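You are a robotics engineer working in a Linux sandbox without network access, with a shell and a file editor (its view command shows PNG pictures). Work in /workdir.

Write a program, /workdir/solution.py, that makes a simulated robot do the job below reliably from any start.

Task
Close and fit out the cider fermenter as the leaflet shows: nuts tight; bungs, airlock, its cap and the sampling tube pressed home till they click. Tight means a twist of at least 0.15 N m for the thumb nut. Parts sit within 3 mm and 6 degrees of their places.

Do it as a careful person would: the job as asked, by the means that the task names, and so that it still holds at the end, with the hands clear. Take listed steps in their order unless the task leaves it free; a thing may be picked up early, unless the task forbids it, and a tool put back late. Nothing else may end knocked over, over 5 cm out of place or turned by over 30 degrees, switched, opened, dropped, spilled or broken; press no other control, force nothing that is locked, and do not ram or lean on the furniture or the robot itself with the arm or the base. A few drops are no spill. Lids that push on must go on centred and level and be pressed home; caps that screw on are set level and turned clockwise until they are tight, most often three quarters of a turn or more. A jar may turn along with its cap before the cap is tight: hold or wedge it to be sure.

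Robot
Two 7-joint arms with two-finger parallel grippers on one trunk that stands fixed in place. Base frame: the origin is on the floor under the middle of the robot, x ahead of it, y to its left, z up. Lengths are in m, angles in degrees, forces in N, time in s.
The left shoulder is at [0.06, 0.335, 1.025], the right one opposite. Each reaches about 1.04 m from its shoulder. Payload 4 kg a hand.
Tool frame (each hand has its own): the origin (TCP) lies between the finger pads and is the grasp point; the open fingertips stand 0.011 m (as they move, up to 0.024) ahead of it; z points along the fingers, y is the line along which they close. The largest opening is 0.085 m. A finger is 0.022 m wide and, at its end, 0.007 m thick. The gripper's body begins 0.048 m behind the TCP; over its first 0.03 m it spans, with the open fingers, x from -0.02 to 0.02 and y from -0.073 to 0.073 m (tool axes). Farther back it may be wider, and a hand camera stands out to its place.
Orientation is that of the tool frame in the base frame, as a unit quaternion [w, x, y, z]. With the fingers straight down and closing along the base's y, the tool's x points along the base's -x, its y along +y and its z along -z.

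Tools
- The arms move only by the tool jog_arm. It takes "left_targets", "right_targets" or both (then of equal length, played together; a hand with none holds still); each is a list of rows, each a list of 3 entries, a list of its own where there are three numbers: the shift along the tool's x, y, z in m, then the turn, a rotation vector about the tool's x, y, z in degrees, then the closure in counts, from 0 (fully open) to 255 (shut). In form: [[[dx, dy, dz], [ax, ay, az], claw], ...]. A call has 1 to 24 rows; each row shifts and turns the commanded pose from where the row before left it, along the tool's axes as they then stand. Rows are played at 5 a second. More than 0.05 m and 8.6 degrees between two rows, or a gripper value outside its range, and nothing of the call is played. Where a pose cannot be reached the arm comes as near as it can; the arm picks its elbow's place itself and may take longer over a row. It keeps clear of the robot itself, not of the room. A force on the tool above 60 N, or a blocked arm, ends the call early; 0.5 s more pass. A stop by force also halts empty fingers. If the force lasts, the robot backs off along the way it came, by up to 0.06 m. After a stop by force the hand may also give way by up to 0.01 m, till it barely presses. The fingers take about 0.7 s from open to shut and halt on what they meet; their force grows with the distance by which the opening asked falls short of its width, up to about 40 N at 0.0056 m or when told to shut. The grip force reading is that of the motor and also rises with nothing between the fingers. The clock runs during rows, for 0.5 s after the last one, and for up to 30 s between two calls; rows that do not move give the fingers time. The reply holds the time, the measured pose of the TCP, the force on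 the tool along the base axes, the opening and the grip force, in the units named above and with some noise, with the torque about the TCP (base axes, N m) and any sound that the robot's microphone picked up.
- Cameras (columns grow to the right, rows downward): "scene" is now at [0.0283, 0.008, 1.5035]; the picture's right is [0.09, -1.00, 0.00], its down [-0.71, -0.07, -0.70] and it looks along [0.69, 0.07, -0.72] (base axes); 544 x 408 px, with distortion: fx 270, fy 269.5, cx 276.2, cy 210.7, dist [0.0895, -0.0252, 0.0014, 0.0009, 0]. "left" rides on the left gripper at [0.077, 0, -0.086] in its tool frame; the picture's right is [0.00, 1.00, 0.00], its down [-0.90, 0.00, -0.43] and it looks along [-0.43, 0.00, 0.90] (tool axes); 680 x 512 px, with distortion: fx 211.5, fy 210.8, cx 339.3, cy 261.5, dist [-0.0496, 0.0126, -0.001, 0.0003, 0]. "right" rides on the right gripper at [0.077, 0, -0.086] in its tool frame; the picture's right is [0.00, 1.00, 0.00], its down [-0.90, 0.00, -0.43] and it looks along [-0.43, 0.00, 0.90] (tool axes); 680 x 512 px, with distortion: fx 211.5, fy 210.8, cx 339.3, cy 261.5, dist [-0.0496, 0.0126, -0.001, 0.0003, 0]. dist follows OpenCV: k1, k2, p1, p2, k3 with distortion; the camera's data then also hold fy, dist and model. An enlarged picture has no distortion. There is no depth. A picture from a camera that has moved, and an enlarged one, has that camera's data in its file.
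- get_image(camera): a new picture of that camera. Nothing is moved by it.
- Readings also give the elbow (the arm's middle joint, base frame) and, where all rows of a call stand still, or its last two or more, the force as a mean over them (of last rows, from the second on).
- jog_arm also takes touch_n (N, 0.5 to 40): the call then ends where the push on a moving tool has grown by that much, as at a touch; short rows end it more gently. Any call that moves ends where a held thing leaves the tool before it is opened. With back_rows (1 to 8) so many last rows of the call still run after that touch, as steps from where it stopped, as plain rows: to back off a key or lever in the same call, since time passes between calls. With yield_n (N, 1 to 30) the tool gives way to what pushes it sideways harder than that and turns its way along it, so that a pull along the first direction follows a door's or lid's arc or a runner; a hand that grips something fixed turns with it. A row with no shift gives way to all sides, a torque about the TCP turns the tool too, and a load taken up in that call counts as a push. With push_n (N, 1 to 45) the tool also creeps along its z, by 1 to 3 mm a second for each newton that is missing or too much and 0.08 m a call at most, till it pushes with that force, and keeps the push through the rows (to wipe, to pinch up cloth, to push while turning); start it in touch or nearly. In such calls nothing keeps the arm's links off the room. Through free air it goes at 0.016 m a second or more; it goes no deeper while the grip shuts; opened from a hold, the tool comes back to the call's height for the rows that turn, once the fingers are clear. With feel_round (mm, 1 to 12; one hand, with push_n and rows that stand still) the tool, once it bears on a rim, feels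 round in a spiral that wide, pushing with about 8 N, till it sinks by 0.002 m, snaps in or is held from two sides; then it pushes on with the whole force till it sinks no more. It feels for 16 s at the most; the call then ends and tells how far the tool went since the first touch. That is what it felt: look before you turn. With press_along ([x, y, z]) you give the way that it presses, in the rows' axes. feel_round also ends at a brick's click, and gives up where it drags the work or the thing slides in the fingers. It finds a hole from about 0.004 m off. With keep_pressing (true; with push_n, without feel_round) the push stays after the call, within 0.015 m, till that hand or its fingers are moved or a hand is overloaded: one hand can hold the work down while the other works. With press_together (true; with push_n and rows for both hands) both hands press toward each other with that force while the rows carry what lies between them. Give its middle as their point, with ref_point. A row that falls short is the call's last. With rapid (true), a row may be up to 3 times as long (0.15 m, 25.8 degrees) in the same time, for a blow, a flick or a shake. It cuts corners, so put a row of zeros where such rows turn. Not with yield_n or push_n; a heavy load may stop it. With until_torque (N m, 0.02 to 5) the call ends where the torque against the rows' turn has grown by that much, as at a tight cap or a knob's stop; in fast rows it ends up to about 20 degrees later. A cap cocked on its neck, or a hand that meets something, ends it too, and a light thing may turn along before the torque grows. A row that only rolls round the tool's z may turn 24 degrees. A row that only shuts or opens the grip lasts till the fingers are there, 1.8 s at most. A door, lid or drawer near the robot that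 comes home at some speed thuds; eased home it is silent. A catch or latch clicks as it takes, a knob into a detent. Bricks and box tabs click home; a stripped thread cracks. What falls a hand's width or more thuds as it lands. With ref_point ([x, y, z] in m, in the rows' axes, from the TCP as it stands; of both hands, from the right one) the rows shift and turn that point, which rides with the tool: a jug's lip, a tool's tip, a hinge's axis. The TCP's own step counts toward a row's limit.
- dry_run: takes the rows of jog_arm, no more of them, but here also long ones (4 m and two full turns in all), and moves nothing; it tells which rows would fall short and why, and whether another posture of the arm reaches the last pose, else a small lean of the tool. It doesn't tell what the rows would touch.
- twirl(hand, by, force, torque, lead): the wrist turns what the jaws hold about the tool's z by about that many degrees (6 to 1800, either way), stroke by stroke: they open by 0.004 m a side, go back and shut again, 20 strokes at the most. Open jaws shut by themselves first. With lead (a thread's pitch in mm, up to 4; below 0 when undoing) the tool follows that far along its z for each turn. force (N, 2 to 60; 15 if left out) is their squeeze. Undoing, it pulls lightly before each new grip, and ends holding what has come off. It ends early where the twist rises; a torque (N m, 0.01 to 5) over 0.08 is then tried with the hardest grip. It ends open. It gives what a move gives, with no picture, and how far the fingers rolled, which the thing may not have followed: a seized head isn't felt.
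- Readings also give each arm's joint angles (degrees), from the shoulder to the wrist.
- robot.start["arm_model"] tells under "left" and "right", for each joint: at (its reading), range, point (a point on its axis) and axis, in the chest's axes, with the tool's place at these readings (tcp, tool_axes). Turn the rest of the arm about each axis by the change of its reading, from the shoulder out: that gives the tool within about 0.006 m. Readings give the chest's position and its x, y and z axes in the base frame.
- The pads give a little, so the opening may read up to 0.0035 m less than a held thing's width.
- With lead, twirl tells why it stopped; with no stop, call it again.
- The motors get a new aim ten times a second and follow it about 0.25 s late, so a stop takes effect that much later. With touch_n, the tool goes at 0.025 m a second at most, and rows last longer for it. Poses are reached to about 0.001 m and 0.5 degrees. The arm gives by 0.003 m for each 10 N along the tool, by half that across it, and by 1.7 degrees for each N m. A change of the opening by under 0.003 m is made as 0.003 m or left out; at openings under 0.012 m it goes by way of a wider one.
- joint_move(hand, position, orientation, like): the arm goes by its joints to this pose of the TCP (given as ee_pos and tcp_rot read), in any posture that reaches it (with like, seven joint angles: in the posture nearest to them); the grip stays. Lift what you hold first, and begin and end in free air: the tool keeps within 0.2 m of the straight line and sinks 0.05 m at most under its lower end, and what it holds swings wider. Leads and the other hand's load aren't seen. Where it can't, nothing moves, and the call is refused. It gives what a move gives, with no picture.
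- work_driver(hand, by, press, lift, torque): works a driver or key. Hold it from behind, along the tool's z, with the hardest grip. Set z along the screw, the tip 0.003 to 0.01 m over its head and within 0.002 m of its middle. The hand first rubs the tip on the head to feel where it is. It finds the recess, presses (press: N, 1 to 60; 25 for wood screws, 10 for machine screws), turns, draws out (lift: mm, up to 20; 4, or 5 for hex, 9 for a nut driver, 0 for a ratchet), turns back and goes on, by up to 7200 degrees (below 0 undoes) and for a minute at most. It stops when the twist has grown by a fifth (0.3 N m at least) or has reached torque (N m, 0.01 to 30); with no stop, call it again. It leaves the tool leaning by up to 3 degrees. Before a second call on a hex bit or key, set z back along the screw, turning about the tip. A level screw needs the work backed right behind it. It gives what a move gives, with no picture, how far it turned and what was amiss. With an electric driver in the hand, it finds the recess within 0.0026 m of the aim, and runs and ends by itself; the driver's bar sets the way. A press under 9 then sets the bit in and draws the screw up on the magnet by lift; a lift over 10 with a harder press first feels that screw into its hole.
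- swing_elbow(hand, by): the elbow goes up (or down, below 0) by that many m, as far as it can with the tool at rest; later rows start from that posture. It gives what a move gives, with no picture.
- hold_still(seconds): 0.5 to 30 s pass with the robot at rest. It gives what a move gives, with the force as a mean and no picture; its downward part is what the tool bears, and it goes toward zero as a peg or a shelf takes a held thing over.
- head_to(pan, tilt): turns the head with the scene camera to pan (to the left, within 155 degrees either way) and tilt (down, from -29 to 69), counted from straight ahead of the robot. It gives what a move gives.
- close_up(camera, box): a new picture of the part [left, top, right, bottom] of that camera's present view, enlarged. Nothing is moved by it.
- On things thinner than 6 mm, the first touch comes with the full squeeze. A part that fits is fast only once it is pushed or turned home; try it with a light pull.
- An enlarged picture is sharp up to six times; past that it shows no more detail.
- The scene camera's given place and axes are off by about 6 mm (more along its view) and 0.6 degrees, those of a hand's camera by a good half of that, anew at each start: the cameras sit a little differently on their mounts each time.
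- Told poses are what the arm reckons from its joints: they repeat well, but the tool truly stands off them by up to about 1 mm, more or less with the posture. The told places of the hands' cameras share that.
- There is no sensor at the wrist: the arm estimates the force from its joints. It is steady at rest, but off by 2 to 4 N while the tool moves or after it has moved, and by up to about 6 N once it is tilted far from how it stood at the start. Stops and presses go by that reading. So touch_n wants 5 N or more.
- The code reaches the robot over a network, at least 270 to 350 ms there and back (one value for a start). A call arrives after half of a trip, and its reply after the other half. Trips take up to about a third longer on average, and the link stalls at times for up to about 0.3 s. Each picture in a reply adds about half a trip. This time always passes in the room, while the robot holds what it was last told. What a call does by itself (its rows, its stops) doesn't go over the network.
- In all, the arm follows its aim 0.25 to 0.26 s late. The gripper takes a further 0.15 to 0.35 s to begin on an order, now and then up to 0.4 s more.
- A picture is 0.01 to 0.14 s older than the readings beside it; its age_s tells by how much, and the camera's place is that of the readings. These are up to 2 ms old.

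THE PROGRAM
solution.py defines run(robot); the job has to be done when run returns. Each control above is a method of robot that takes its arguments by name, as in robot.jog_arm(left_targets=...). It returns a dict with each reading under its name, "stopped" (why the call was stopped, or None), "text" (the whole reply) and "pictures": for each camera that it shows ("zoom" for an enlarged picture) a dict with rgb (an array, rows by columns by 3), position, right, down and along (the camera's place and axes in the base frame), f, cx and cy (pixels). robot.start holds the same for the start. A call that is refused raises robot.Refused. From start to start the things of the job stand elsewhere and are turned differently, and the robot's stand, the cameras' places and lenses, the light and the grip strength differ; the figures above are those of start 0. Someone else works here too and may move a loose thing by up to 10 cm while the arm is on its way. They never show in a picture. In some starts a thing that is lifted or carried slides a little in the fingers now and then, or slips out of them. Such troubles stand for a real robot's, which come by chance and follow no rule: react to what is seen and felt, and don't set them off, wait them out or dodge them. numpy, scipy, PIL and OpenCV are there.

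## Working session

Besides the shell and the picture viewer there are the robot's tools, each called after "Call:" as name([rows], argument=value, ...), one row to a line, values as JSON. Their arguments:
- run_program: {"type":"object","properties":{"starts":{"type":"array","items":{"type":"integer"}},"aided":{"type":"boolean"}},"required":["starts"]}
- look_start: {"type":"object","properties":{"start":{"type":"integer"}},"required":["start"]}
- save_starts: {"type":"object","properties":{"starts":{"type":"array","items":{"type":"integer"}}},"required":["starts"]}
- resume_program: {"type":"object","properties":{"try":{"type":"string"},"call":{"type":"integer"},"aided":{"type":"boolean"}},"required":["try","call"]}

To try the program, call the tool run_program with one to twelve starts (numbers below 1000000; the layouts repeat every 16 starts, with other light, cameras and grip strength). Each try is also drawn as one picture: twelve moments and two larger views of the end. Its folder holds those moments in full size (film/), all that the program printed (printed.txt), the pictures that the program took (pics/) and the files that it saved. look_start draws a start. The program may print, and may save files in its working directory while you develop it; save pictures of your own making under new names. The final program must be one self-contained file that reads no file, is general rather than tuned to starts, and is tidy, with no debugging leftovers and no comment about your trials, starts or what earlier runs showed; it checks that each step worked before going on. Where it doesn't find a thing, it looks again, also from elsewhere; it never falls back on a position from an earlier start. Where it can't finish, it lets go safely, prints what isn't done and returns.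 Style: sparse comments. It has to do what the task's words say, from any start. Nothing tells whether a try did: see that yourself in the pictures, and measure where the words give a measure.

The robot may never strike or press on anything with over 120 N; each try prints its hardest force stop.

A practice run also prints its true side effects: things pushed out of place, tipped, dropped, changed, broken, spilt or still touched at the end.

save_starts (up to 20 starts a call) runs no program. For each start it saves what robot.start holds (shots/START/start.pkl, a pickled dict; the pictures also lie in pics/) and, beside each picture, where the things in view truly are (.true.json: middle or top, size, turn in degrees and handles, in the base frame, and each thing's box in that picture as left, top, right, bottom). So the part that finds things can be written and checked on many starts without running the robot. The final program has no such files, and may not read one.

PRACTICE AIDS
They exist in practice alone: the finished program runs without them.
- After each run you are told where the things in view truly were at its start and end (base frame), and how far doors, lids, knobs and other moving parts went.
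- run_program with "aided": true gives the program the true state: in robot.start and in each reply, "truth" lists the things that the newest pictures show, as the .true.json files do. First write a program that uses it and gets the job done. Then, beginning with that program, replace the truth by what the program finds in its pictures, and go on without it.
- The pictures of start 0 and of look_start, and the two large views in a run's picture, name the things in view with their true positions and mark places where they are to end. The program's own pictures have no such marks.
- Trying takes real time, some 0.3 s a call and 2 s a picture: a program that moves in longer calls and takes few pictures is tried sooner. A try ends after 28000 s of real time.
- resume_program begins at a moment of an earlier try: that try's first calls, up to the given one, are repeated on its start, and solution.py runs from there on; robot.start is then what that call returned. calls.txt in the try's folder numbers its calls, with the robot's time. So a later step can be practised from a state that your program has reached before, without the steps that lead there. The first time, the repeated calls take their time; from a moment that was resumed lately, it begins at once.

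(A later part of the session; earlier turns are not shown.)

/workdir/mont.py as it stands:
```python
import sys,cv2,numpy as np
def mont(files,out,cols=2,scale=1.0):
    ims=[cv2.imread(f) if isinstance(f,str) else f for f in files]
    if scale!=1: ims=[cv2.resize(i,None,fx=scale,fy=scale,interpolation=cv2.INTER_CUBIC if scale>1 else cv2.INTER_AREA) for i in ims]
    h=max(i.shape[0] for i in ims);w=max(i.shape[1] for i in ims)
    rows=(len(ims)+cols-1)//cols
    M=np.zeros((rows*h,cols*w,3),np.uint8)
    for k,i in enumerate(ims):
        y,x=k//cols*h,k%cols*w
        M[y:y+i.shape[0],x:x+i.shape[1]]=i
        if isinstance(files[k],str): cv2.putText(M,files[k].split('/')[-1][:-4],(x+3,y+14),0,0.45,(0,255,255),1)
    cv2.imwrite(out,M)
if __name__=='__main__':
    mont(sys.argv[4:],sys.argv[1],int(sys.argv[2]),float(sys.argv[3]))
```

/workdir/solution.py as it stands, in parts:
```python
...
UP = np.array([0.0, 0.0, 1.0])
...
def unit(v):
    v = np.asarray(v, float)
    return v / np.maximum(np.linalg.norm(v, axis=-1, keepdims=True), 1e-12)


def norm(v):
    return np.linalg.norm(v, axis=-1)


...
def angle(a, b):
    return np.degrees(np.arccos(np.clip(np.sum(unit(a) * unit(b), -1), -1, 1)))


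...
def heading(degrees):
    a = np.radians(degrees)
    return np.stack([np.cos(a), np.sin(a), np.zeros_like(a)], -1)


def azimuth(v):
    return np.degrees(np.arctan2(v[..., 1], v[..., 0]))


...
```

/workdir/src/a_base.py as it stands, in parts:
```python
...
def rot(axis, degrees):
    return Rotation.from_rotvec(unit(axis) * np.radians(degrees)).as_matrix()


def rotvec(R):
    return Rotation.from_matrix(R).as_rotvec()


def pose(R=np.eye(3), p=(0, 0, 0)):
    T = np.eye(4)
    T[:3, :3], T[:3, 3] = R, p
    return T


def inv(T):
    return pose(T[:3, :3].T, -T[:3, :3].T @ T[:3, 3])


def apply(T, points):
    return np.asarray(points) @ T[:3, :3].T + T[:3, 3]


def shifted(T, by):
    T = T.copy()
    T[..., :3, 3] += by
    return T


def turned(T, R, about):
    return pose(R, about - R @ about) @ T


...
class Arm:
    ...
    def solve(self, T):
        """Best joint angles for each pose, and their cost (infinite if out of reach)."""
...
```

View /tmp/a.png

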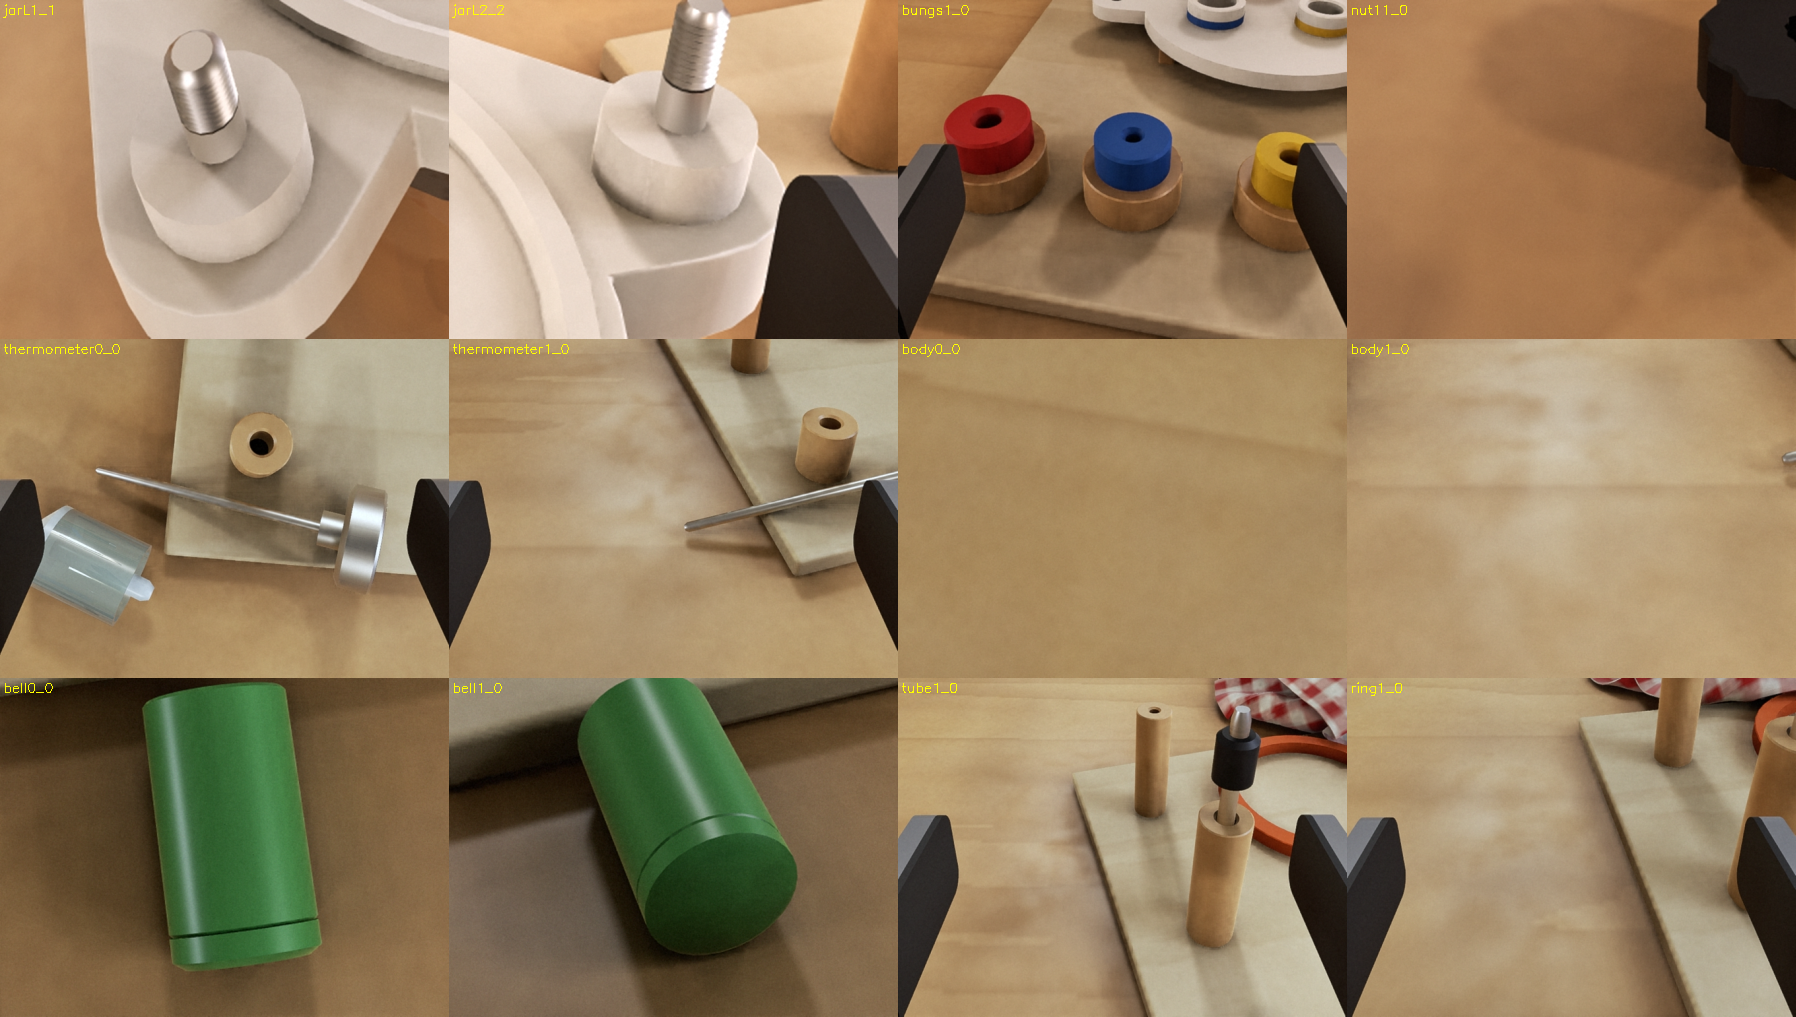

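```bash
cd /workdir
cat > src/b_shapes.py <<'E'


# ---------------------------------------------------------------- shapes (given in mm, kept in m)

class Piece:
    """A solid made from a plane figure."""

    CELL = 0.0002

    def draw(self, figure):
        self.low = figure.min(0) - 3 * self.CELL
        size = ((figure.max(0) - self.low) / self.CELL).astype(int) + 5
        mask = np.zeros(size[::-1], np.uint8)
        cv2.fillPoly(mask, [np.round((figure - self.low) / self.CELL * 16).astype(np.int32)], 1, shift=4)
        self.mask = ndimage.binary_erosion(mask, iterations=2)

    def within(self, a, b):
        i = np.clip(((b - self.low[1]) / self.CELL + 0.5).astype(int), 0, self.mask.shape[0] - 1)
        j = np.clip(((a - self.low[0]) / self.CELL + 0.5).astype(int), 0, self.mask.shape[1] - 1)
        return self.mask[i, j]

    def crossed(self, points, rays, ends):
        """Which of these stretches of rays pass through the piece."""
        mid = np.sum((self.middle - points) * rays, -1)
        half = np.sqrt(np.maximum(self.radius ** 2 - norm(self.middle - points) ** 2 + mid ** 2, 0))
        slope = np.where(np.abs(rays[:, 2]) < 1e-6, 1e-6, rays[:, 2])
        levels = np.sort((self.heights - points[:, 2:]) / slope[:, None], 1)
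        t0 = np.maximum(np.maximum(mid - half, levels[:, 0]), 0.0)
        t1 = np.minimum(np.minimum(mid + half, levels[:, 1]), ends)
        hit = t1 > t0
        if hit.any():
            t = t0[hit, None] + (t1 - t0)[hit, None] * np.linspace(0.02, 0.98, 26)
            hit[hit] = self.holds(points[hit, None] + t[..., None] * rays[hit, None]).any(1)
        return hit


def along_outline(corners, spacing):
    """Points and directions along a polyline."""
    steps = np.diff(corners, axis=0)
    marks = np.concatenate([[0], np.cumsum(norm(steps))])
    count = max(int(marks[-1] / spacing + 0.5123), 1)
    s = (np.arange(count) + 0.5) / count * marks[-1]
    k = np.searchsorted(marks, s) - 1
    return corners[k] + unit(steps[k]) * (s - marks[k])[:, None], unit(steps[k])


class Round(Piece):
    """A solid of revolution: (radius, height) corners, from its underside outward and up."""

    def __init__(self, profile, colour=None, at=(0, 0), lines=(), quiet=()):
        p = self.profile = np.array(profile, float) / 1000
        self.colour, self.at = colour, np.array([*at, 0]) / 1000
        self.heights = np.array([p[:, 1].min(), p[:, 1].max()])
        self.middle = self.at + UP * self.heights.mean()
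        self.radius = np.hypot(p[:, 0].max(), np.ptp(self.heights) / 2)
        self.draw(np.where(p == [0, np.inf], [-0.001, 0], p))
        steps = np.roll(p, -1, 0) - p
        bent = angle(steps, np.roll(steps, 1, 0)) > 25
        self.circles = [c for k, c in enumerate(p) if bent[k] and c[0] > 0 and k not in quiet]
        self.circles += [np.array(c) / 1000 for c in lines]
        self.walls = [(a, d) for a, d in zip(p, steps) if d[1] > 0.0012 and a[0] > 0]

    def holds(self, P):
        return self.within(np.hypot(P[..., 0] - self.at[0], P[..., 1] - self.at[1]), P[..., 2])

    def edges(self, eye, spacing):
        eye = eye - self.at
        facing, points, tangents = azimuth(eye), [], []
        for r, z in self.circles:
            count = max(int(2 * np.pi * r / spacing), 6)
            out = heading(facing + (np.arange(count) + 0.5) * 360 / count)
            points.append(r * out + z * UP)
            tangents.append(np.cross(UP, out))
        for a, d in self.walls:
            c = (a[0] - (a[1] - eye[2]) * d[0] / d[1]) / max(np.hypot(*eye[:2]), 1e-6)
            if abs(c) < 0.95:
                rz = along_outline(np.array([a, a + d]), spacing)[0]
                for out in heading(facing + np.degrees(np.arccos(c)) * np.array([1, -1])):
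                    points.append(rz[:, :1] * out + rz[:, 1:] * UP)
                    tangents.append(np.tile(unit(d[0] * out + d[1] * UP), (len(rz), 1)))
        return np.vstack(points) + self.at, np.vstack(tangents)

    def skin(self, spacing):
        points = []
        for a, b in zip(self.profile, np.roll(self.profile, -1, 0)):
            if max(a[0], b[0]) > 0:
                for r, z in np.linspace(a, b, int(norm(b - a) / spacing) + 1, endpoint=False):
                    count = int(2 * np.pi * r / spacing) + 3
                    points.append(r * heading(np.arange(count) * 360 / count) + z * UP)
        return np.vstack(points) + self.at


class Slab(Piece):
    """An outline between two heights."""

    CELL = 0.0003

    def __init__(self, outline, bottom, top, colour=None):
        self.outline, self.colour = np.array(outline, float) / 1000, colour
        self.heights = np.array([bottom, top]) / 1000
        self.middle = np.array([*(self.outline.min(0) + self.outline.max(0)) / 2, self.heights.mean()])
        self.radius = np.hypot(norm(self.outline - self.middle[:2]).max(), np.ptp(self.heights) / 2)
        self.draw(self.outline)

    def holds(self, P):
        return self.within(P[..., 0], P[..., 1]) & (np.abs(P[..., 2] - self.middle[2]) < np.ptp(self.heights) / 2 - 0.0003)

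    def edges(self, eye, spacing):
        xy, d = along_outline(np.vstack([self.outline, self.outline[:1]]), spacing)
        points = [np.column_stack([xy, np.full(len(xy), z)]) for z in self.heights]
        return np.vstack(points), np.tile(np.column_stack([d, np.zeros(len(d))]), (2, 1))

    def skin(self, spacing):
        low, high = self.outline.min(0), self.outline.max(0)
        x, y = np.meshgrid(np.arange(low[0], high[0], spacing), np.arange(low[1], high[1], spacing))
        inside = self.within(x, y)
        face = np.column_stack([x[inside], y[inside], np.full(inside.sum(), self.heights[1])])
        return np.vstack([face, self.edges(UP, spacing)[0]])


class Shape:
    def __init__(self, *pieces, grain=0.003):
        self.pieces = pieces
        skins = [p.skin(grain) for p in pieces]
        self.skin = np.vstack(skins)
        self.colours = np.concatenate([[p.colour or ""] * len(s) for p, s in zip(pieces, skins)])
        self.middle = (self.skin.min(0) + self.skin.max(0)) / 2
        self.radius = norm(self.skin - self.middle).max()

    def hides(self, points, eye):
        rays, hidden = unit(eye - points), np.zeros(len(points), bool)
        for piece in self.pieces:
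            hidden |= piece.crossed(points, rays, norm(eye - points))
        return hidden

    def edges(self, eye, spacing):
        """Points on the edges that show from the eye, and the edges' directions there."""
        points, tangents = map(np.vstack, zip(*[p.edges(eye, spacing) for p in self.pieces]))
        seen = ~self.hides(points, eye)
        return points[seen], tangents[seen]


def arc(centre, radius, first, last, count=9):
    return (np.array(centre) + radius * heading(np.linspace(first, last, count))[:, :2]).tolist()


def rod(radius, bottom, top, **more):
    return Round([(0, bottom), (radius, bottom), (radius, top), (0, top)], **more)


def eared_disc(radius, ear, stud, pin):
    """The outline of the lid, and of the flange under it."""
    slant, neck = np.degrees(np.arctan2(stud, pin)), np.degrees(np.arcsin(ear / radius))
    return (arc((0, 0), radius, 180 + neck, 360 - neck, 40) + arc((stud, 0), ear, -90, slant)
            + arc((0, pin), ear, slant, 180 - slant) + arc((-stud, 0), ear, 180 - slant, 270))
E
cat > dev.py <<'E'
import json,glob,pickle,sys,time
import numpy as np,cv2
from mont import mont
def loadpic(f):
    f=f[:-4] if f.endswith('.png') else f
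    d={k:(np.array(v) if isinstance(v,list) else v) for k,v in json.load(open(f+'.json')).items()}
    d['rgb']=cv2.imread(f+'.png')[:,:,::-1].copy()
    return d
def backp(d,uv,z):
    uv=np.atleast_2d(uv).astype(float)
    r=(uv[:,:1]-d['cx'])/d['f']*d['right']+(uv[:,1:]-d['cy'])/d['f']*d['down']+d['along']
    return d['position']+r*((z-d['position'][2])/r[:,2:])
E
python3 -c "
from dev import *
np.set_printoptions(precision=1,suppress=True)
d=loadpic('runs/005_start15/lid0_0'); print(d['f'],d['cx'],d['cy'],d['rgb'].shape)
s=1/0.95
P=lambda u,v,z:backp(d,[u*s,(v-974)*s],z)[0,:2]*1000
for n,u,v,z in [('pin',330,1061,.771),('pinL',319,1061,.771),('pinR',341,1061,.771),('tip',330,1031,.771),('front',330,1427,.771),('neckL',171,1286,.771),('neckR',489,1287,.771),('studR',524,1250,.771),
 ('redL',290,1172,.781),('redR',371,1172,.781),('redi',302,1172,.781),('blueL',222,1293,.781),('blueR',299,1293,.781),('bluei',235,1293,.781),('yL',366,1293,.781),('yR',433,1293,.781),('yi',377,1293,.781)]: print(n,P(u,v,z))
d=loadpic('runs/005_start15/jarL0_0')
P=lambda u,v,z:backp(d,[(u)*s,(v)*s],z)[0,:2]*1000
c=P(328,236,.885)
for n,u,v,z in [('in',218,236,.885),('in',437,236,.885),('lip',184,236,.888),('lipo',176,236,.888),('out',492,236,.885),('pin',256,66,.885),('stud',509,152,.895),('studtop',524,145,.91)]: print(n,P(u,v,z)-c,np.linalg.norm(P(u,v,z)-c).round(1))
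print(c)
"

```

```text
592.8 342.5 130.3 (513, 680, 3)
pin [798.2 420.5]
pinL [798.2 425.4]
pinR [798.2 415.7]
tip [812.1 420.5]
front [651.3 421. ]
neckL [703.6 485.4]
neckR [702.9 356.2]
studR [717.4 340.8]
redL [748.7 437. ]
redR [748.7 404.2]
redi [748.7 432.2]
blueL [702.1 462.9]
blueR [702. 433.]
bluei [702.1 457.9]
yL [701.9 407. ]
yR [701.9 380.9]
yi [701.9 402.7]
in [16. 44.] 46.8
in [-15.8 -43.6] 46.4
lip [20.6 57. ] 60.6
lipo [21.8 60.1] 63.9
out [-23.8 -65.7] 69.8
pin [82.2  4.9] 82.4
stud [  6.5 -83.5] 83.8
studtop [  6.5 -84.8] 85.0
[652.7 129.5]
```

```bash
cd /workdir; cat > src/d_fit.py <<'E'


# ---------------------------------------------------------------- fitting shapes to pictures

def sample(image, uv):
    uv = uv.astype(np.float32)
    flat = uv.reshape(len(uv), -1, 2)
    out = cv2.remap(image, flat[..., 0], flat[..., 1], cv2.INTER_LINEAR, borderMode=cv2.BORDER_REPLICATE)
    return out.reshape(uv.shape[:-1] + image.shape[2:])


class View:
    """An enlarged picture and the pose of its camera."""

    def __init__(self, camera, picture, mount, screens=()):
        self.camera, self.rgb, self.screens = camera, picture["rgb"], list(screens)
        axes = np.column_stack([picture[k] for k in ("right", "down", "along")])
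        self.T = pose(Rotation.from_matrix(axes).as_matrix(), picture["position"]) @ mount
        self.f, self.centre = picture["f"], np.array([picture["cx"], picture["cy"]])
        self.size = np.array(self.rgb.shape[1::-1])
        self.tone = cv2.GaussianBlur(np.log(self.rgb.astype(np.float32) + 20), (0, 0), 0.7)

    @property
    def eye(self):
        return self.T[:3, 3]

    def project(self, P):
        X = (P - self.eye) @ self.T[:3, :3]
        return self.centre + self.f * X[..., :2] / np.maximum(X[..., 2:], 1e-3)

    def ray(self, uv):
        xy = (uv - self.centre) / self.f
        return unit(np.concatenate([xy, np.ones_like(xy[..., :1])], -1) @ self.T[:3, :3].T)

    def on_level(self, uv, z):
        d = self.ray(uv)
        return self.eye + d * (z - self.eye[2]) / np.minimum(d[..., 2:], -1e-3)

    def pixel(self, P):
        """The size of a pixel at that place."""
        return max((P - self.eye) @ self.T[:3, 2], 0.02) / self.f

    def framed(self, uv, border=2):
        return np.all((uv > border) & (uv < self.size - 1 - border), -1)

    def shows(self, P):
        seen = self.framed(self.project(P))
        for shape, T in self.screens:
            back = inv(T)
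            seen[seen] = ~shape.hides(apply(back, P[seen]), apply(back, self.eye))
        return seen


def outline(view, shape, T, count=150):
    """Edge points that the view should show, where they fall in it, and the normals there."""
    spacing = max(shape.radius * 6 / count, 2.5 * view.pixel(apply(T, shape.middle)))
    points, tangents = shape.edges(apply(inv(T), view.eye), spacing)
    P, D = apply(T, points), tangents @ T[:3, :3].T
    seen = view.shows(P)
    P, D = P[seen], D[seen]
    uv = view.project(P)
    step = view.project(P + D * spacing) - uv
    length = norm(step) * view.pixel(apply(T, shape.middle))
    return P, uv, unit(step) @ [[0, 1], [-1, 0]], length


def nearest_edges(view, uv, normals, reach):
    """Offset along each normal to the likeliest edge, and how clear that edge is."""
    steps = np.arange(-int(reach) - 3, int(reach) + 4.0)
    across = normals @ [[0, 1], [-1, 0]]
    line = uv[:, None] + steps[:, None] * normals[:, None]
    a, b, c = [sample(view.tone, line + s * across[:, None]) for s in (-1.5, 0, 1.5)]
    tone = (a + b + c) / 3
    slope = norm(tone[:, 2:] - tone[:, :-2]) / 2
    skew = norm(c - a)[:, 1:-1] / 3
    mid = slope[:, 1:-1]
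    clear = np.maximum(mid - 1.5 * skew[:, 1:-1], 0)
    clear = clear ** 2 / (clear ** 2 + 0.025 ** 2)
    peak = (mid >= slope[:, :-2]) & (mid > slope[:, 2:])
    merit = peak * clear * mid ** 0.3 * np.exp(-0.5 * (steps[2:-2] / (0.6 * reach)) ** 2)
    k, rows = merit.argmax(1), np.arange(len(uv))
    before, at, after = slope[rows, k], slope[rows, k + 1], slope[rows, k + 2]
    fine = np.clip(0.5 * (after - before) / np.maximum(2 * at - before - after, 1e-6), -0.5, 0.5)
    return steps[2:-2][k] + fine, clear[rows, k] * peak[rows, k]


def twist(T, change, about):
    return shifted(turned(T, Rotation.from_rotvec(change[3:]).as_matrix(), about), change[:3])


def doubt(shift, tilt, turn=None, axes=np.eye(3)):
    """Weights that tie a pose to its first guess; shifts in m and angles in degrees, along the axes."""
    angles = np.radians(np.ones(3) * (tilt if turn is None else [tilt, tilt, turn]))
    W = np.zeros((6, 6))
    W[:3, :3] = axes @ np.diag(1 / (np.ones(3) * shift) ** 2) @ axes.T
    W[3:, 3:] = axes @ np.diag(1 / angles ** 2) @ axes.T
    return W


class Fit:
    """Moves a shape till its edges lie on those of the pictures.

    Each view may shift a little; with mounts, the cameras' seats are corrected too."""

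    SLACK = {"left": 0.0005, "right": 0.0005, "scene": 0.002}

    def __init__(self, shape, T, views, ties, reaches=(3, 2, 1.2, 0.7, 0.5, 0.5), slack=1.0, mounts=None, count=150):
        self.shape, self.views, self.T = shape, views, T
        cameras = sorted({v.camera for v in views}) if mounts else []
        size = 6 + 3 * len(views) + 6 * len(cameras)
        shifts = [slice(6 + 3 * k, 9 + 3 * k) for k in range(len(views))]
        seats = {c: slice(size - 6 * k - 6, size - 6 * k) for k, c in enumerate(cameras)}
        prior, x = np.zeros((size, size)), np.zeros(size)
        prior[:6, :6] = ties
        for view, k in zip(views, shifts):
            prior[k, k] = np.eye(3) / (slack * self.SLACK[view.camera]) ** 2
        for camera, k in seats.items():
            prior[k, k] = doubt(0.006, 0.6) if camera == "scene" else doubt(0.003, 0.35)
        told = [v.T for v in views]
        for reach in reaches:
            H, g = prior.copy(), -prior @ x
            for view, k in zip(views, shifts):
                P, J, off, weight = self.measure(view, reach / 1000, count)
                rows = np.zeros((len(P), size))
                rows[:, :6] = np.hstack([J, np.cross(P - apply(self.T, shape.middle), J)])
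                rows[:, k] = -J
                if mounts:
                    R = view.T[:3, :3]
                    rows[:, seats[view.camera]] = -np.hstack([J @ R, np.cross(P - view.eye, J) @ R])
                H += rows.T @ (rows * weight[:, None])
                g += rows.T @ (off * weight)
            step = np.linalg.solve(H, g)
            x += step
            self.T = twist(self.T, step[:6], apply(self.T, shape.middle))
            for view, first, k in zip(views, told, shifts):
                seat = twist(np.eye(4), x[seats[view.camera]], np.zeros(3)) if mounts else np.eye(4)
                view.T = shifted(first @ seat, x[k])
        self.spread = np.linalg.inv(H)[:6, :6]
        self.judge(count)
        self.poses = [v.T for v in views]
        for view, first in zip(views, told):
            view.T = first
        for camera, k in seats.items():
            mounts[camera] = mounts[camera] @ twist(np.eye(4), x[k], np.zeros(3))

    def measure(self, view, reach, count):
        P, uv, normals, length = outline(view, self.shape, self.T, count)
        if len(P) < 5:
            return np.zeros((0, 3)), np.zeros((0, 3)), np.zeros(0), np.zeros(0)
        pixel = view.pixel(apply(self.T, self.shape.middle))
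        reach = max(reach / pixel, 2.0)
        off, clear = nearest_edges(view, uv, normals, reach)
        depth = (P - view.eye) @ view.T[:3, 2]
        J = np.column_stack([normals, -np.sum(normals * (uv - view.centre), 1) / view.f])
        J = J @ view.T[:3, :3].T * (view.f / depth)[:, None]
        noise = max(1.2, 0.0003 / pixel, 0.25 * reach)
        weight = clear * length / length.max() / (1 + (off / (0.4 * reach)) ** 2) / noise ** 2
        return P, J, off, weight

    def judge(self, count):
        """Share of the edges that were found in each view, and the net length that they explain."""
        self.shares, self.lengths = [], []
        for view in self.views:
            P, uv, normals, length = outline(view, self.shape, self.T, count)
            found = np.zeros(len(P))
            if len(P):
                close = max(0.0003 / view.pixel(apply(self.T, self.shape.middle)), 0.9)
                off, clear = nearest_edges(view, uv, normals, 2 * close)
                found = clear * np.exp(-0.5 * (off / close) ** 2)
            self.lengths.append(length.sum())
            self.shares.append(found @ length / max(length.sum(), 1e-9))
        self.share = np.dot(self.shares, self.lengths) / max(sum(self.lengths), 1e-9)
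        self.score = (self.share - 0.4) * sum(self.lengths)

    def keep(self):
        """Leaves the views where they agree with the shape."""
        for view, T in zip(self.views, self.poses):
            view.T = T
        return self
E
cat >> dev.py <<'E'
def draw(view,items,scale=1.0,count=400):
    im=cv2.resize(view.rgb[:,:,::-1],None,fx=scale,fy=scale,interpolation=cv2.INTER_CUBIC)
    for it in items:
        shape,T=it[:2]
        P,uv,n,l=outline(view,shape,T,count)
        for u,v in (uv+0.5)*scale-0.5: cv2.circle(im,(int(u*16),int(v*16)),10,it[2] if len(it)>2 else (255,0,255),-1,cv2.LINE_AA,4)
    return im
def shapefit(build,par,sets,free,iters=4,reach=(1.0,0.7,0.5,0.4)):
    """sets: list of [T,views]; refines free entries of par"""
    for it in range(iters):
        sh=build(par); H=np.eye(len(free))/1.0**2; g=np.zeros(len(free))
        vs=[build({**par,k:par[k]+0.02}) for k in free]
        for S in sets:
            T,views=S[:2]
            f=Fit(sh,T,views,S[2] if len(S)>2 else doubt(0.01,5),reaches=(reach[it],)*2,count=300); S[0]=T=f.T
            Hs=np.zeros((len(free)+6+3*len(views),)*2); gs=np.zeros(len(Hs)); n=len(free)
            Hs[n:n+6,n:n+6]=S[2] if len(S)>2 else doubt(0.01,5)
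            for k,(v,Tv) in enumerate(zip(views,f.poses)):
                T0=v.T; v.T=Tv
                eye=apply(inv(T),v.eye); sp=max(sh.radius*6/300,2.5*v.pixel(T[:3,3]))
                raw=lambda s:np.vstack([p.edges(eye,sp)[0] for p in s.pieces])
                p0=raw(sh); P,J,off,w=f.measure(v,reach[it]/1000,300)
                if len(P):
                    from scipy.spatial import cKDTree
                    sp=max(sh.radius*6/300,2.5*v.pixel(apply(T,sh.middle))); p0=raw(sh)
                    idx=cKDTree(apply(T,p0)).query(P)[1]
                    rows=np.zeros((len(P),len(Hs)))
                    for j,s in enumerate(vs):
                        p1=raw(s)
                        if len(p1)==len(p0): rows[:,j]=np.sum(J*((p1-p0)[idx]@T[:3,:3].T),1)/0.02
                    rows[:,n:n+6]=np.hstack([J,np.cross(P-apply(T,sh.middle),J)]); rows[:,n+6+3*k:n+9+3*k]=-J
                    Hs+=rows.T@(rows*w[:,None]); gs+=rows.T@(off*w)
                Hs[n+6+3*k:n+9+3*k,n+6+3*k:n+9+3*k]+=np.eye(3)/Fit.SLACK[v.camera]**2
                v.T=T0
            K=Hs[:n,n:]@np.linalg.inv(Hs[n:,n:]); H+=Hs[:n,:n]-K@Hs[n:,:n]; g+=gs[:n]-K@gs[n:]
            if it==iters-1: print('  shares',np.round(f.shares,2))
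        d=np.linalg.solve(H,g)
        for k,x in zip(free,d): par[k]+=x
    sd=np.sqrt(np.diag(np.linalg.inv(H)))
    print(' '.join(f'{k}={par[k]:.2f}({s:.2f})' for k,s in zip(free,sd)))
    return par
E
cat > t_geo.py <<'E'
for f in ('src/a_base.py','src/b_shapes.py','src/d_fit.py','dev.py'): exec(open(f).read())
np.set_printoptions(precision=4,suppress=True)
def lid(p):
    ps=[Slab(eared_disc(p['R'],p['ear'],p['sx'],p['py']),0,p['t'])]
    ports=[((0,p['ry']),p['ro'],p['ri']),((-p['bx'],p['by']),p['bo'],p['bi']),((p['yx'],p['yy']),p['yo'],p['yi'])]
    for at,o,i in ports:
        ps.append(Round([(i,p['t']),(o,p['t']),(o,p['h']-p['c']),(o-p['c'],p['h']),(i+p['ci'],p['h']),(i,p['h']-p['ci'])],at=at,lines=[(o,p['band'])],quiet=(0,)))
    for at,r in (((p['sx'],0),p['sr']),((-p['sx'],0),p['sr']),((0,p['py']),p['pr'])):
        ps.append(Round([(r,0),(r+2,0),(r+2,p['t']),(r,p['t'])],at=at,quiet=(0,1,2)))
    return Shape(*ps)
L=dict(R=66,ear=14,sx=83,py=80.5,t=8,h=19,c=0.8,ci=1,band=13,ry=30,bx=27,by=-15,yx=27,yy=-15,ro=16.4,ri=10.8,bo=15,bi=9,yo=13,yi=7.7,sr=4.5,pr=4.8)
def jar(p):
    z=p['z']
    ps=[Slab(eared_disc(p['R'],p['ear'],83,p['py']),p['z0'],z),
        Round([(p['m'],p['z0']),(p['lo'],p['z0']),(p['lo'],z),(p['lo'],p['lz']),(p['li'],p['lz']),(p['li'],z),(p['m'],z)],quiet=(0,1),lines=[(p['lo'],z)]),
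        Round([(0,z),(p['pr'],z),(p['pr'],p['pz1']),(p['pr2'],p['pz']),(0,p['pz'])],at=(0,p['py']))]
    for s in (-1,1):
        ps+=[rod(p['br'],z,p['bz'],at=(s*p['sx'],0)),Round([(0,p['bz']),(p['sr'],p['bz']),(p['sr'],p['sz1']),(p['sr2'],p['sz']),(0,p['sz'])],at=(s*p['sx'],0))]
    return Shape(*ps)
J=dict(z=145,z0=133,R=69,ear=14,py=81,m=46.5,lo=64,li=61,lz=148,pr=4,pz1=171,pr2=2.5,pz=175,br=10,bz=154,sx=83,sr=3.3,sz1=170,sr2=2.3,sz=172)
if __name__=='__main__':
  sl=[];sj=[]
  for s in (15,10):
    d=f'runs/005_start{s}/'; tr={t['name']:t for t in json.load(open(d+'truth.json'))}
    t=tr['fermenter lid']; R=rot(UP,t['yaw']); T=pose(R,np.array(t['centre'])-R[:,1]*0.0145-[0,0,0.009])
    mounts={'left':np.eye(4)}
    V=lambda names:[View('left',loadpic(d+n),mounts['left']) for n in names]
    names=['lid0_0','lid1_0','lid2_0','lid0_1','lid1_1','lid2_1'][:6 if s==15 else 4]
    if s==10: names=['lid0_0','lid1_0','lid0_1','lid1_1']
    f=Fit(lid(L),T,V(names),doubt(0.001,0.2,1),reaches=(6,5,4,3,2,1.5,1,1),mounts=mounts)
    print(f.T[:3,3],np.round(f.shares,2),mounts['left'][:3,3],np.degrees(rotvec(mounts['left'][:3,:3])))
    sl.append([f.T,V(names)])
    t=tr['cider fermenter']; R=rot(UP,t['yaw']); T=pose(R,np.array(t['centre'])-R[:,1]*0.013-[0,0,0.088])
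    names=[f'jarL{a}_{b}' for a in range(3) for b in (0,2,3,4)]
    f=Fit(jar(J),T,V(names),doubt([0.002,0.002,0.0003],0.2,1),reaches=(5,4,3,2,1.5,1,1))
    print(f.T[:3,3],np.round(f.shares,2))
    sj.append([f.T,V(names),doubt([0.002,0.002,0.00003],0.1,1)])
  for k in range(2):
    L=shapefit(lid,L,sl,[k for k in L if k not in ('sx',)])
    J=shapefit(jar,J,sj,list(J),reach=(2,1.5,0.7,0.5))
  ims=[]
  for S,b in ((sl[0],lid(L)),(sj[0],jar(J))):
    f=Fit(b,S[0],S[1],doubt(0.002,1)).keep(); print(f.T[:3,3])
    ims+=[draw(S[1][k],[(b,f.T)],1.0) for k in ((1,4,5) if S is sl[0] else (4,9,10))]
  mont(ims,'/tmp/a.png',3,0.95)
E
time python3 t_geo.py
```

```text
[0.7169 0.4223 0.7623] [0.54 0.58 0.56 0.53 0.46 0.53] [0.0003 0.0009 0.0019] [-0.0245 -0.3866  0.2262]
[0.6546 0.1308 0.7403] [0.42 0.43 0.7  0.43 0.34 0.33 0.63 0.53 0.33 0.34 0.65 0.26]
[0.762  0.343  0.7619] [0.08 0.07 0.09 0.11] [0.0012 0.0011 0.0022] [-0.1026 -0.4009  0.0157]
[0.6488 0.0192 0.7398] [0.28 0.31 0.6  0.32 0.26 0.29 0.63 0.29 0.29 0.16 0.57 0.31]
  shares [0.66 0.72 0.66 0.64 0.57 0.62]
  shares [0.08 0.07 0.08 0.12]
R=66.01(0.08) ear=14.08(0.05) py=80.02(0.13) t=8.16(0.09) h=18.64(0.10) c=0.45(1.00) ci=0.62(1.00) band=12.69(0.11) ry=30.63(0.06) bx=26.85(0.04) by=-15.33(0.06) yx=26.94(0.05) yy=-15.30(0.06) ro=16.53(0.03) ri=10.99(1.00) bo=14.90(0.02) bi=9.41(0.03) yo=13.14(0.02) yi=8.11(0.04) sr=3.65(0.08) pr=4.60(0.10)
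  shares [0.51 0.51 0.69 0.61 0.42 0.52 0.7  0.5  0.41 0.49 0.71 0.39]
  shares [0.26 0.18 0.49 0.29 0.27 0.32 0.38 0.27 0.22 0.17 0.43 0.26]
z=145.40(0.13) z0=132.42(0.18) R=69.74(0.07) ear=13.98(0.04) py=79.85(0.07) m=46.17(0.05) lo=64.25(0.05) li=60.72(0.05) lz=146.44(0.13) pr=3.80(0.03) pz1=171.99(0.21) pr2=2.43(0.07) pz=174.87(0.16) br=9.92(0.04) bz=153.53(0.16) sx=82.96(0.07) sr=2.98(0.04) sz1=170.29(0.24) sr2=2.31(1.00) sz=171.64(1.00)
  shares [0.75 0.78 0.7  0.78 0.68 0.67]
  shares [0.07 0.07 0.08 0.12]
R=66.07(0.08) ear=14.12(0.05) py=80.07(0.13) t=8.19(0.09) h=18.50(0.09) c=0.22(1.00) ci=0.62(1.00) band=12.63(0.10) ry=31.05(0.06) bx=26.84(0.04) by=-15.42(0.06) yx=26.92(0.04) yy=-15.38(0.06) ro=16.58(0.03) ri=11.19(0.03) bo=14.85(0.02) bi=9.41(1.00) yo=13.15(0.02) yi=8.14(0.04) sr=3.62(0.08) pr=4.61(0.09)
  shares [0.54 0.48 0.6  0.53 0.43 0.41 0.62 0.46 0.42 0.46 0.51 0.4 ]
  shares [0.28 0.21 0.51 0.24 0.26 0.36 0.4  0.3  0.24 0.2  0.54 0.25]
z=145.48(0.15) z0=131.95(0.19) R=69.88(0.06) ear=13.91(0.05) py=79.64(0.07) m=46.01(0.05) lo=64.11(0.05) li=60.71(0.05) lz=145.99(0.15) pr=3.81(1.00) pz1=172.06(0.34) pr2=2.51(0.13) pz=174.83(0.18) br=9.56(0.04) bz=153.38(0.18) sx=82.92(0.07) sr=2.89(0.04) sz1=170.63(0.22) sr2=2.22(1.00) sz=171.59(0.23)
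[0.7171 0.4223 0.7621]
[0.655  0.1309 0.7408]
real	0m20.846s
user	0m34.207s
sys	0m0.347s
```

View /tmp/a.png

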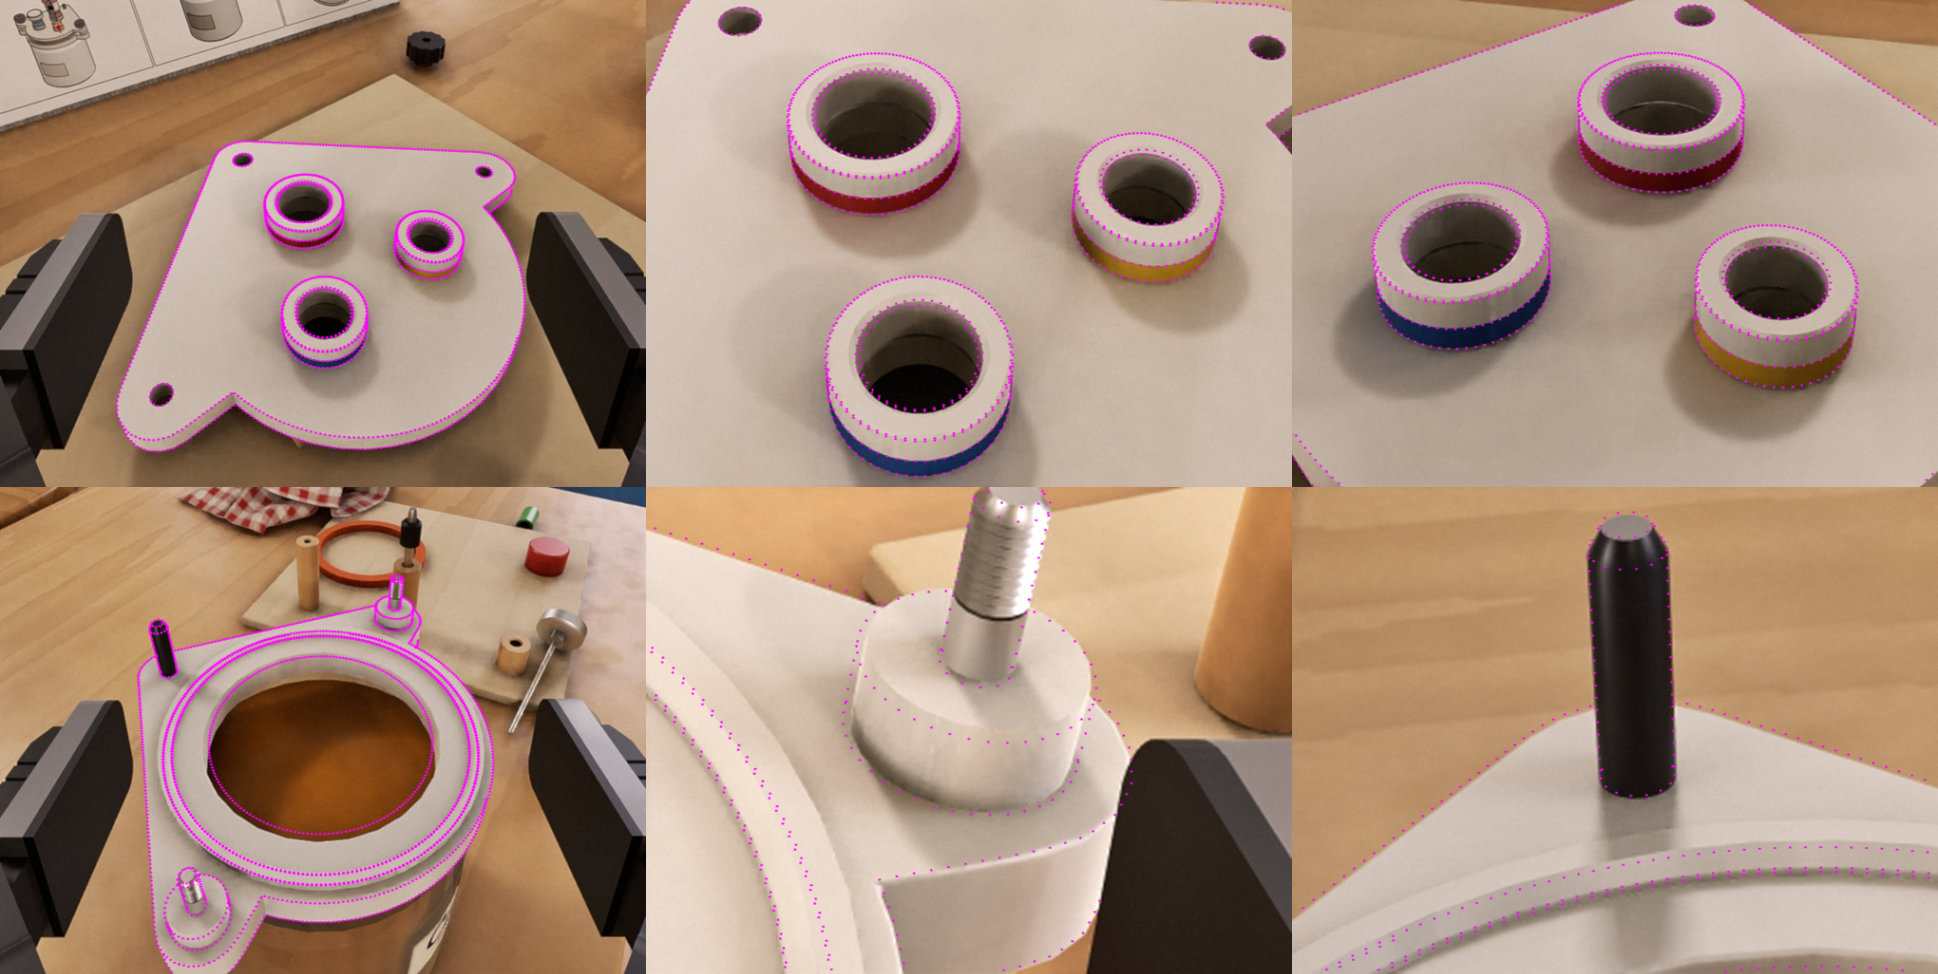

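```bash
cd /workdir; export OMP_NUM_THREADS=1 OPENBLAS_NUM_THREADS=1; cat > t_geo2.py <<'E'
__name__='x'; exec(open('t_geo.py').read())
L=dict(R=66,ear=14,sx=83,py=80,t=8,h=18.6,c=0.6,ci=1.4,band=12.6,ry=31,bx=26.85,by=-15.5,yx=26.85,yy=-15.5,ro=16.55,ri=10.9,bo=14.85,bi=9.2,yo=13.15,yi=7.6,sr=3.6,pr=4.6)
def jar(p):
    z=p['z']
    ps=[Slab(eared_disc(p['R'],p['ear'],83,p['py']),p['z0'],z),
        Round([(p['m'],p['z0']),(p['lo'],p['z0']),(p['lo'],z),(p['lo'],p['lz']),(p['lc'],p['lz']),(p['li'],p['lz1']),(p['li'],p['seat']),(p['m'],p['seat'])],quiet=(0,1),lines=[(p['lo'],z)]),
        Round([(0,z),(p['pr'],z),(p['pr'],p['pz1']),(p['pr2'],p['pz']),(0,p['pz'])],at=(0,p['py']))]
    ps[0].holds=lambda P,s=ps[0]:Slab.holds(s,P)&(np.hypot(P[...,0],P[...,1])>0.063)
    for s in (-1,1):
        ps+=[rod(p['br'],z,p['bz'],at=(s*p['sx'],0)),Round([(0,p['bz']),(p['sr'],p['bz']),(p['sr'],p['sz1']),(p['sr2'],p['sz']),(0,p['sz'])],at=(s*p['sx'],0),lines=[(p['sr'],p['thr'])])]
    return Shape(*ps)
d='runs/005_start15/'; tr={t['name']:t for t in json.load(open(d+'truth.json'))}
t=tr['fermenter lid']; R=rot(UP,t['yaw']); T=pose(R,np.array(t['centre'])-R[:,1]*0.014-[0,0,0.009])
mounts={'left':np.eye(4)}
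V=lambda names:[View('left',loadpic(d+n),mounts['left']) for n in names]
names=['lid0_0','lid1_0','lid2_0','lid0_1','lid1_1','lid2_1']
f=Fit(lid(L),T,V(names),doubt(0.0005,0.1,1),reaches=(6,5,4,3,2,1.5,1,1,.5),mounts=mounts)
print(f.T[:3,3],np.round(f.shares,2),mounts['left'][:3,3],np.degrees(rotvec(mounts['left'][:3,:3])))
L=shapefit(lid,L,[[f.T,V(names)]],[k for k in L if k not in ('sx',)],reach=(.5,.4,.4,.3))
# manual triangulation helper on the jar
vs={n:V([n])[0] for n in [f'jarL{a}_{b}' for a in range(3) for b in range(5)]}
t=tr['cider fermenter']; R=rot(UP,t['yaw']); T=pose(R,np.array(t['centre'])-R[:,1]*0.012-[0,0,0.088])
J=dict(z=145,z0=132,R=70,ear=14,py=80,m=46.5,lo=64.3,lc=61.7,li=60.7,lz=148,lz1=147,seat=143,pr=4,pz1=171.5,pr2=2.5,pz=175,br=10,bz=154,sx=83,sr=3,sz1=170,sr2=2,sz=172,thr=160)
names=[f'jarL{a}_{b}' for a in range(3) for b in (0,1,2,3,4) if (a,b) not in ((0,1),(2,1))]
sj=[[T,V(names),doubt([0.002,0.002,0.00003],0.05,1)]]
for k in range(3): J=shapefit(jar,J,sj,list(J),reach=[(2.5,2,1.5,1),(1,1,.7,.5),(.5,.5,.4,.4)][k])
b=jar(J); S=sj[0]; f=Fit(b,S[0],S[1],doubt(0.002,1)).keep(); print(f.T[:3,3])
mont([draw(S[1][names.index(n)],[(b,f.T)],1.0) for n in ('jarL1_0','jarL1_1','jarL1_4','jarL2_2','jarL2_3','jarL2_4')],'/tmp/a.png',3,0.9)
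E
time python3 t_geo2.py
```

```text
[0.7168 0.422  0.7621] [0.6  0.68 0.62 0.56 0.6  0.65] [0.0004 0.002  0.002 ] [ 0.1626 -0.333   0.171 ]
  shares [0.68 0.74 0.69 0.63 0.63 0.65]
R=65.98(0.08) ear=14.07(0.06) py=79.97(0.13) t=8.17(0.09) h=18.50(0.10) c=0.08(0.03) ci=0.84(0.04) band=12.53(0.10) ry=31.04(0.06) bx=26.84(0.04) by=-15.36(0.06) yx=26.82(0.05) yy=-15.34(0.07) ro=16.50(0.03) ri=10.98(1.00) bo=14.76(0.02) bi=9.45(0.04) yo=13.04(0.03) yi=7.84(1.00) sr=3.64(0.08) pr=4.61(0.09)
  shares [0.76 0.67 0.83 0.75 0.56 0.6  0.57 0.71 0.59 0.48 0.6  0.63 0.44]
z=145.34(0.18) z0=131.49(0.20) R=69.91(0.05) ear=14.00(0.03) py=79.87(0.07) m=46.73(0.04) lo=66.25(0.04) lc=60.53(0.04) li=61.53(1.00) lz=146.45(0.18) lz1=145.43(0.18) seat=142.09(0.18) pr=3.82(1.00) pz1=171.84(0.50) pr2=2.48(0.08) pz=174.70(0.21) br=9.06(0.03) bz=154.10(0.19) sx=83.10(0.05) sr=2.94(0.03) sz1=170.33(0.22) sr2=2.00(0.07) sz=171.55(0.22) thr=160.48(0.22)
  shares [0.82 0.68 0.87 0.83 0.56 0.69 0.58 0.64 0.54 0.48 0.6  0.62 0.41]
z=145.44(0.18) z0=131.07(0.20) R=69.80(0.05) ear=13.93(0.04) py=79.76(0.07) m=46.67(0.04) lo=66.47(0.04) lc=60.56(0.04) li=61.53(1.00) lz=146.09(0.18) lz1=145.28(0.18) seat=141.68(0.18) pr=3.82(1.00) pz1=171.82(0.28) pr2=2.48(1.00) pz=174.66(0.21) br=9.04(0.03) bz=154.17(0.19) sx=83.04(0.05) sr=2.99(0.03) sz1=169.95(0.23) sr2=2.00(0.07) sz=171.48(0.22) thr=160.52(0.22)
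  shares [0.83 0.67 0.9  0.83 0.55 0.67 0.5  0.56 0.52 0.49 0.55 0.59 0.4 ]
z=145.50(0.16) z0=130.85(0.20) R=69.74(0.04) ear=13.91(1.00) py=79.79(0.07) m=46.66(0.04) lo=66.45(0.03) lc=60.54(0.03) li=61.52(1.00) lz=145.89(0.17) lz1=145.14(0.17) seat=141.48(0.18) pr=3.82(1.00) pz1=171.79(1.00) pr2=2.48(0.09) pz=174.67(0.22) br=9.06(0.03) bz=154.17(0.18) sx=83.02(0.04) sr=2.99(0.03) sz1=169.87(0.24) sr2=2.01(0.08) sz=171.45(0.22) thr=160.44(0.22)
[0.6541 0.131  0.7405]
real	0m16.087s
user	0m15.817s
sys	0m0.264s
```

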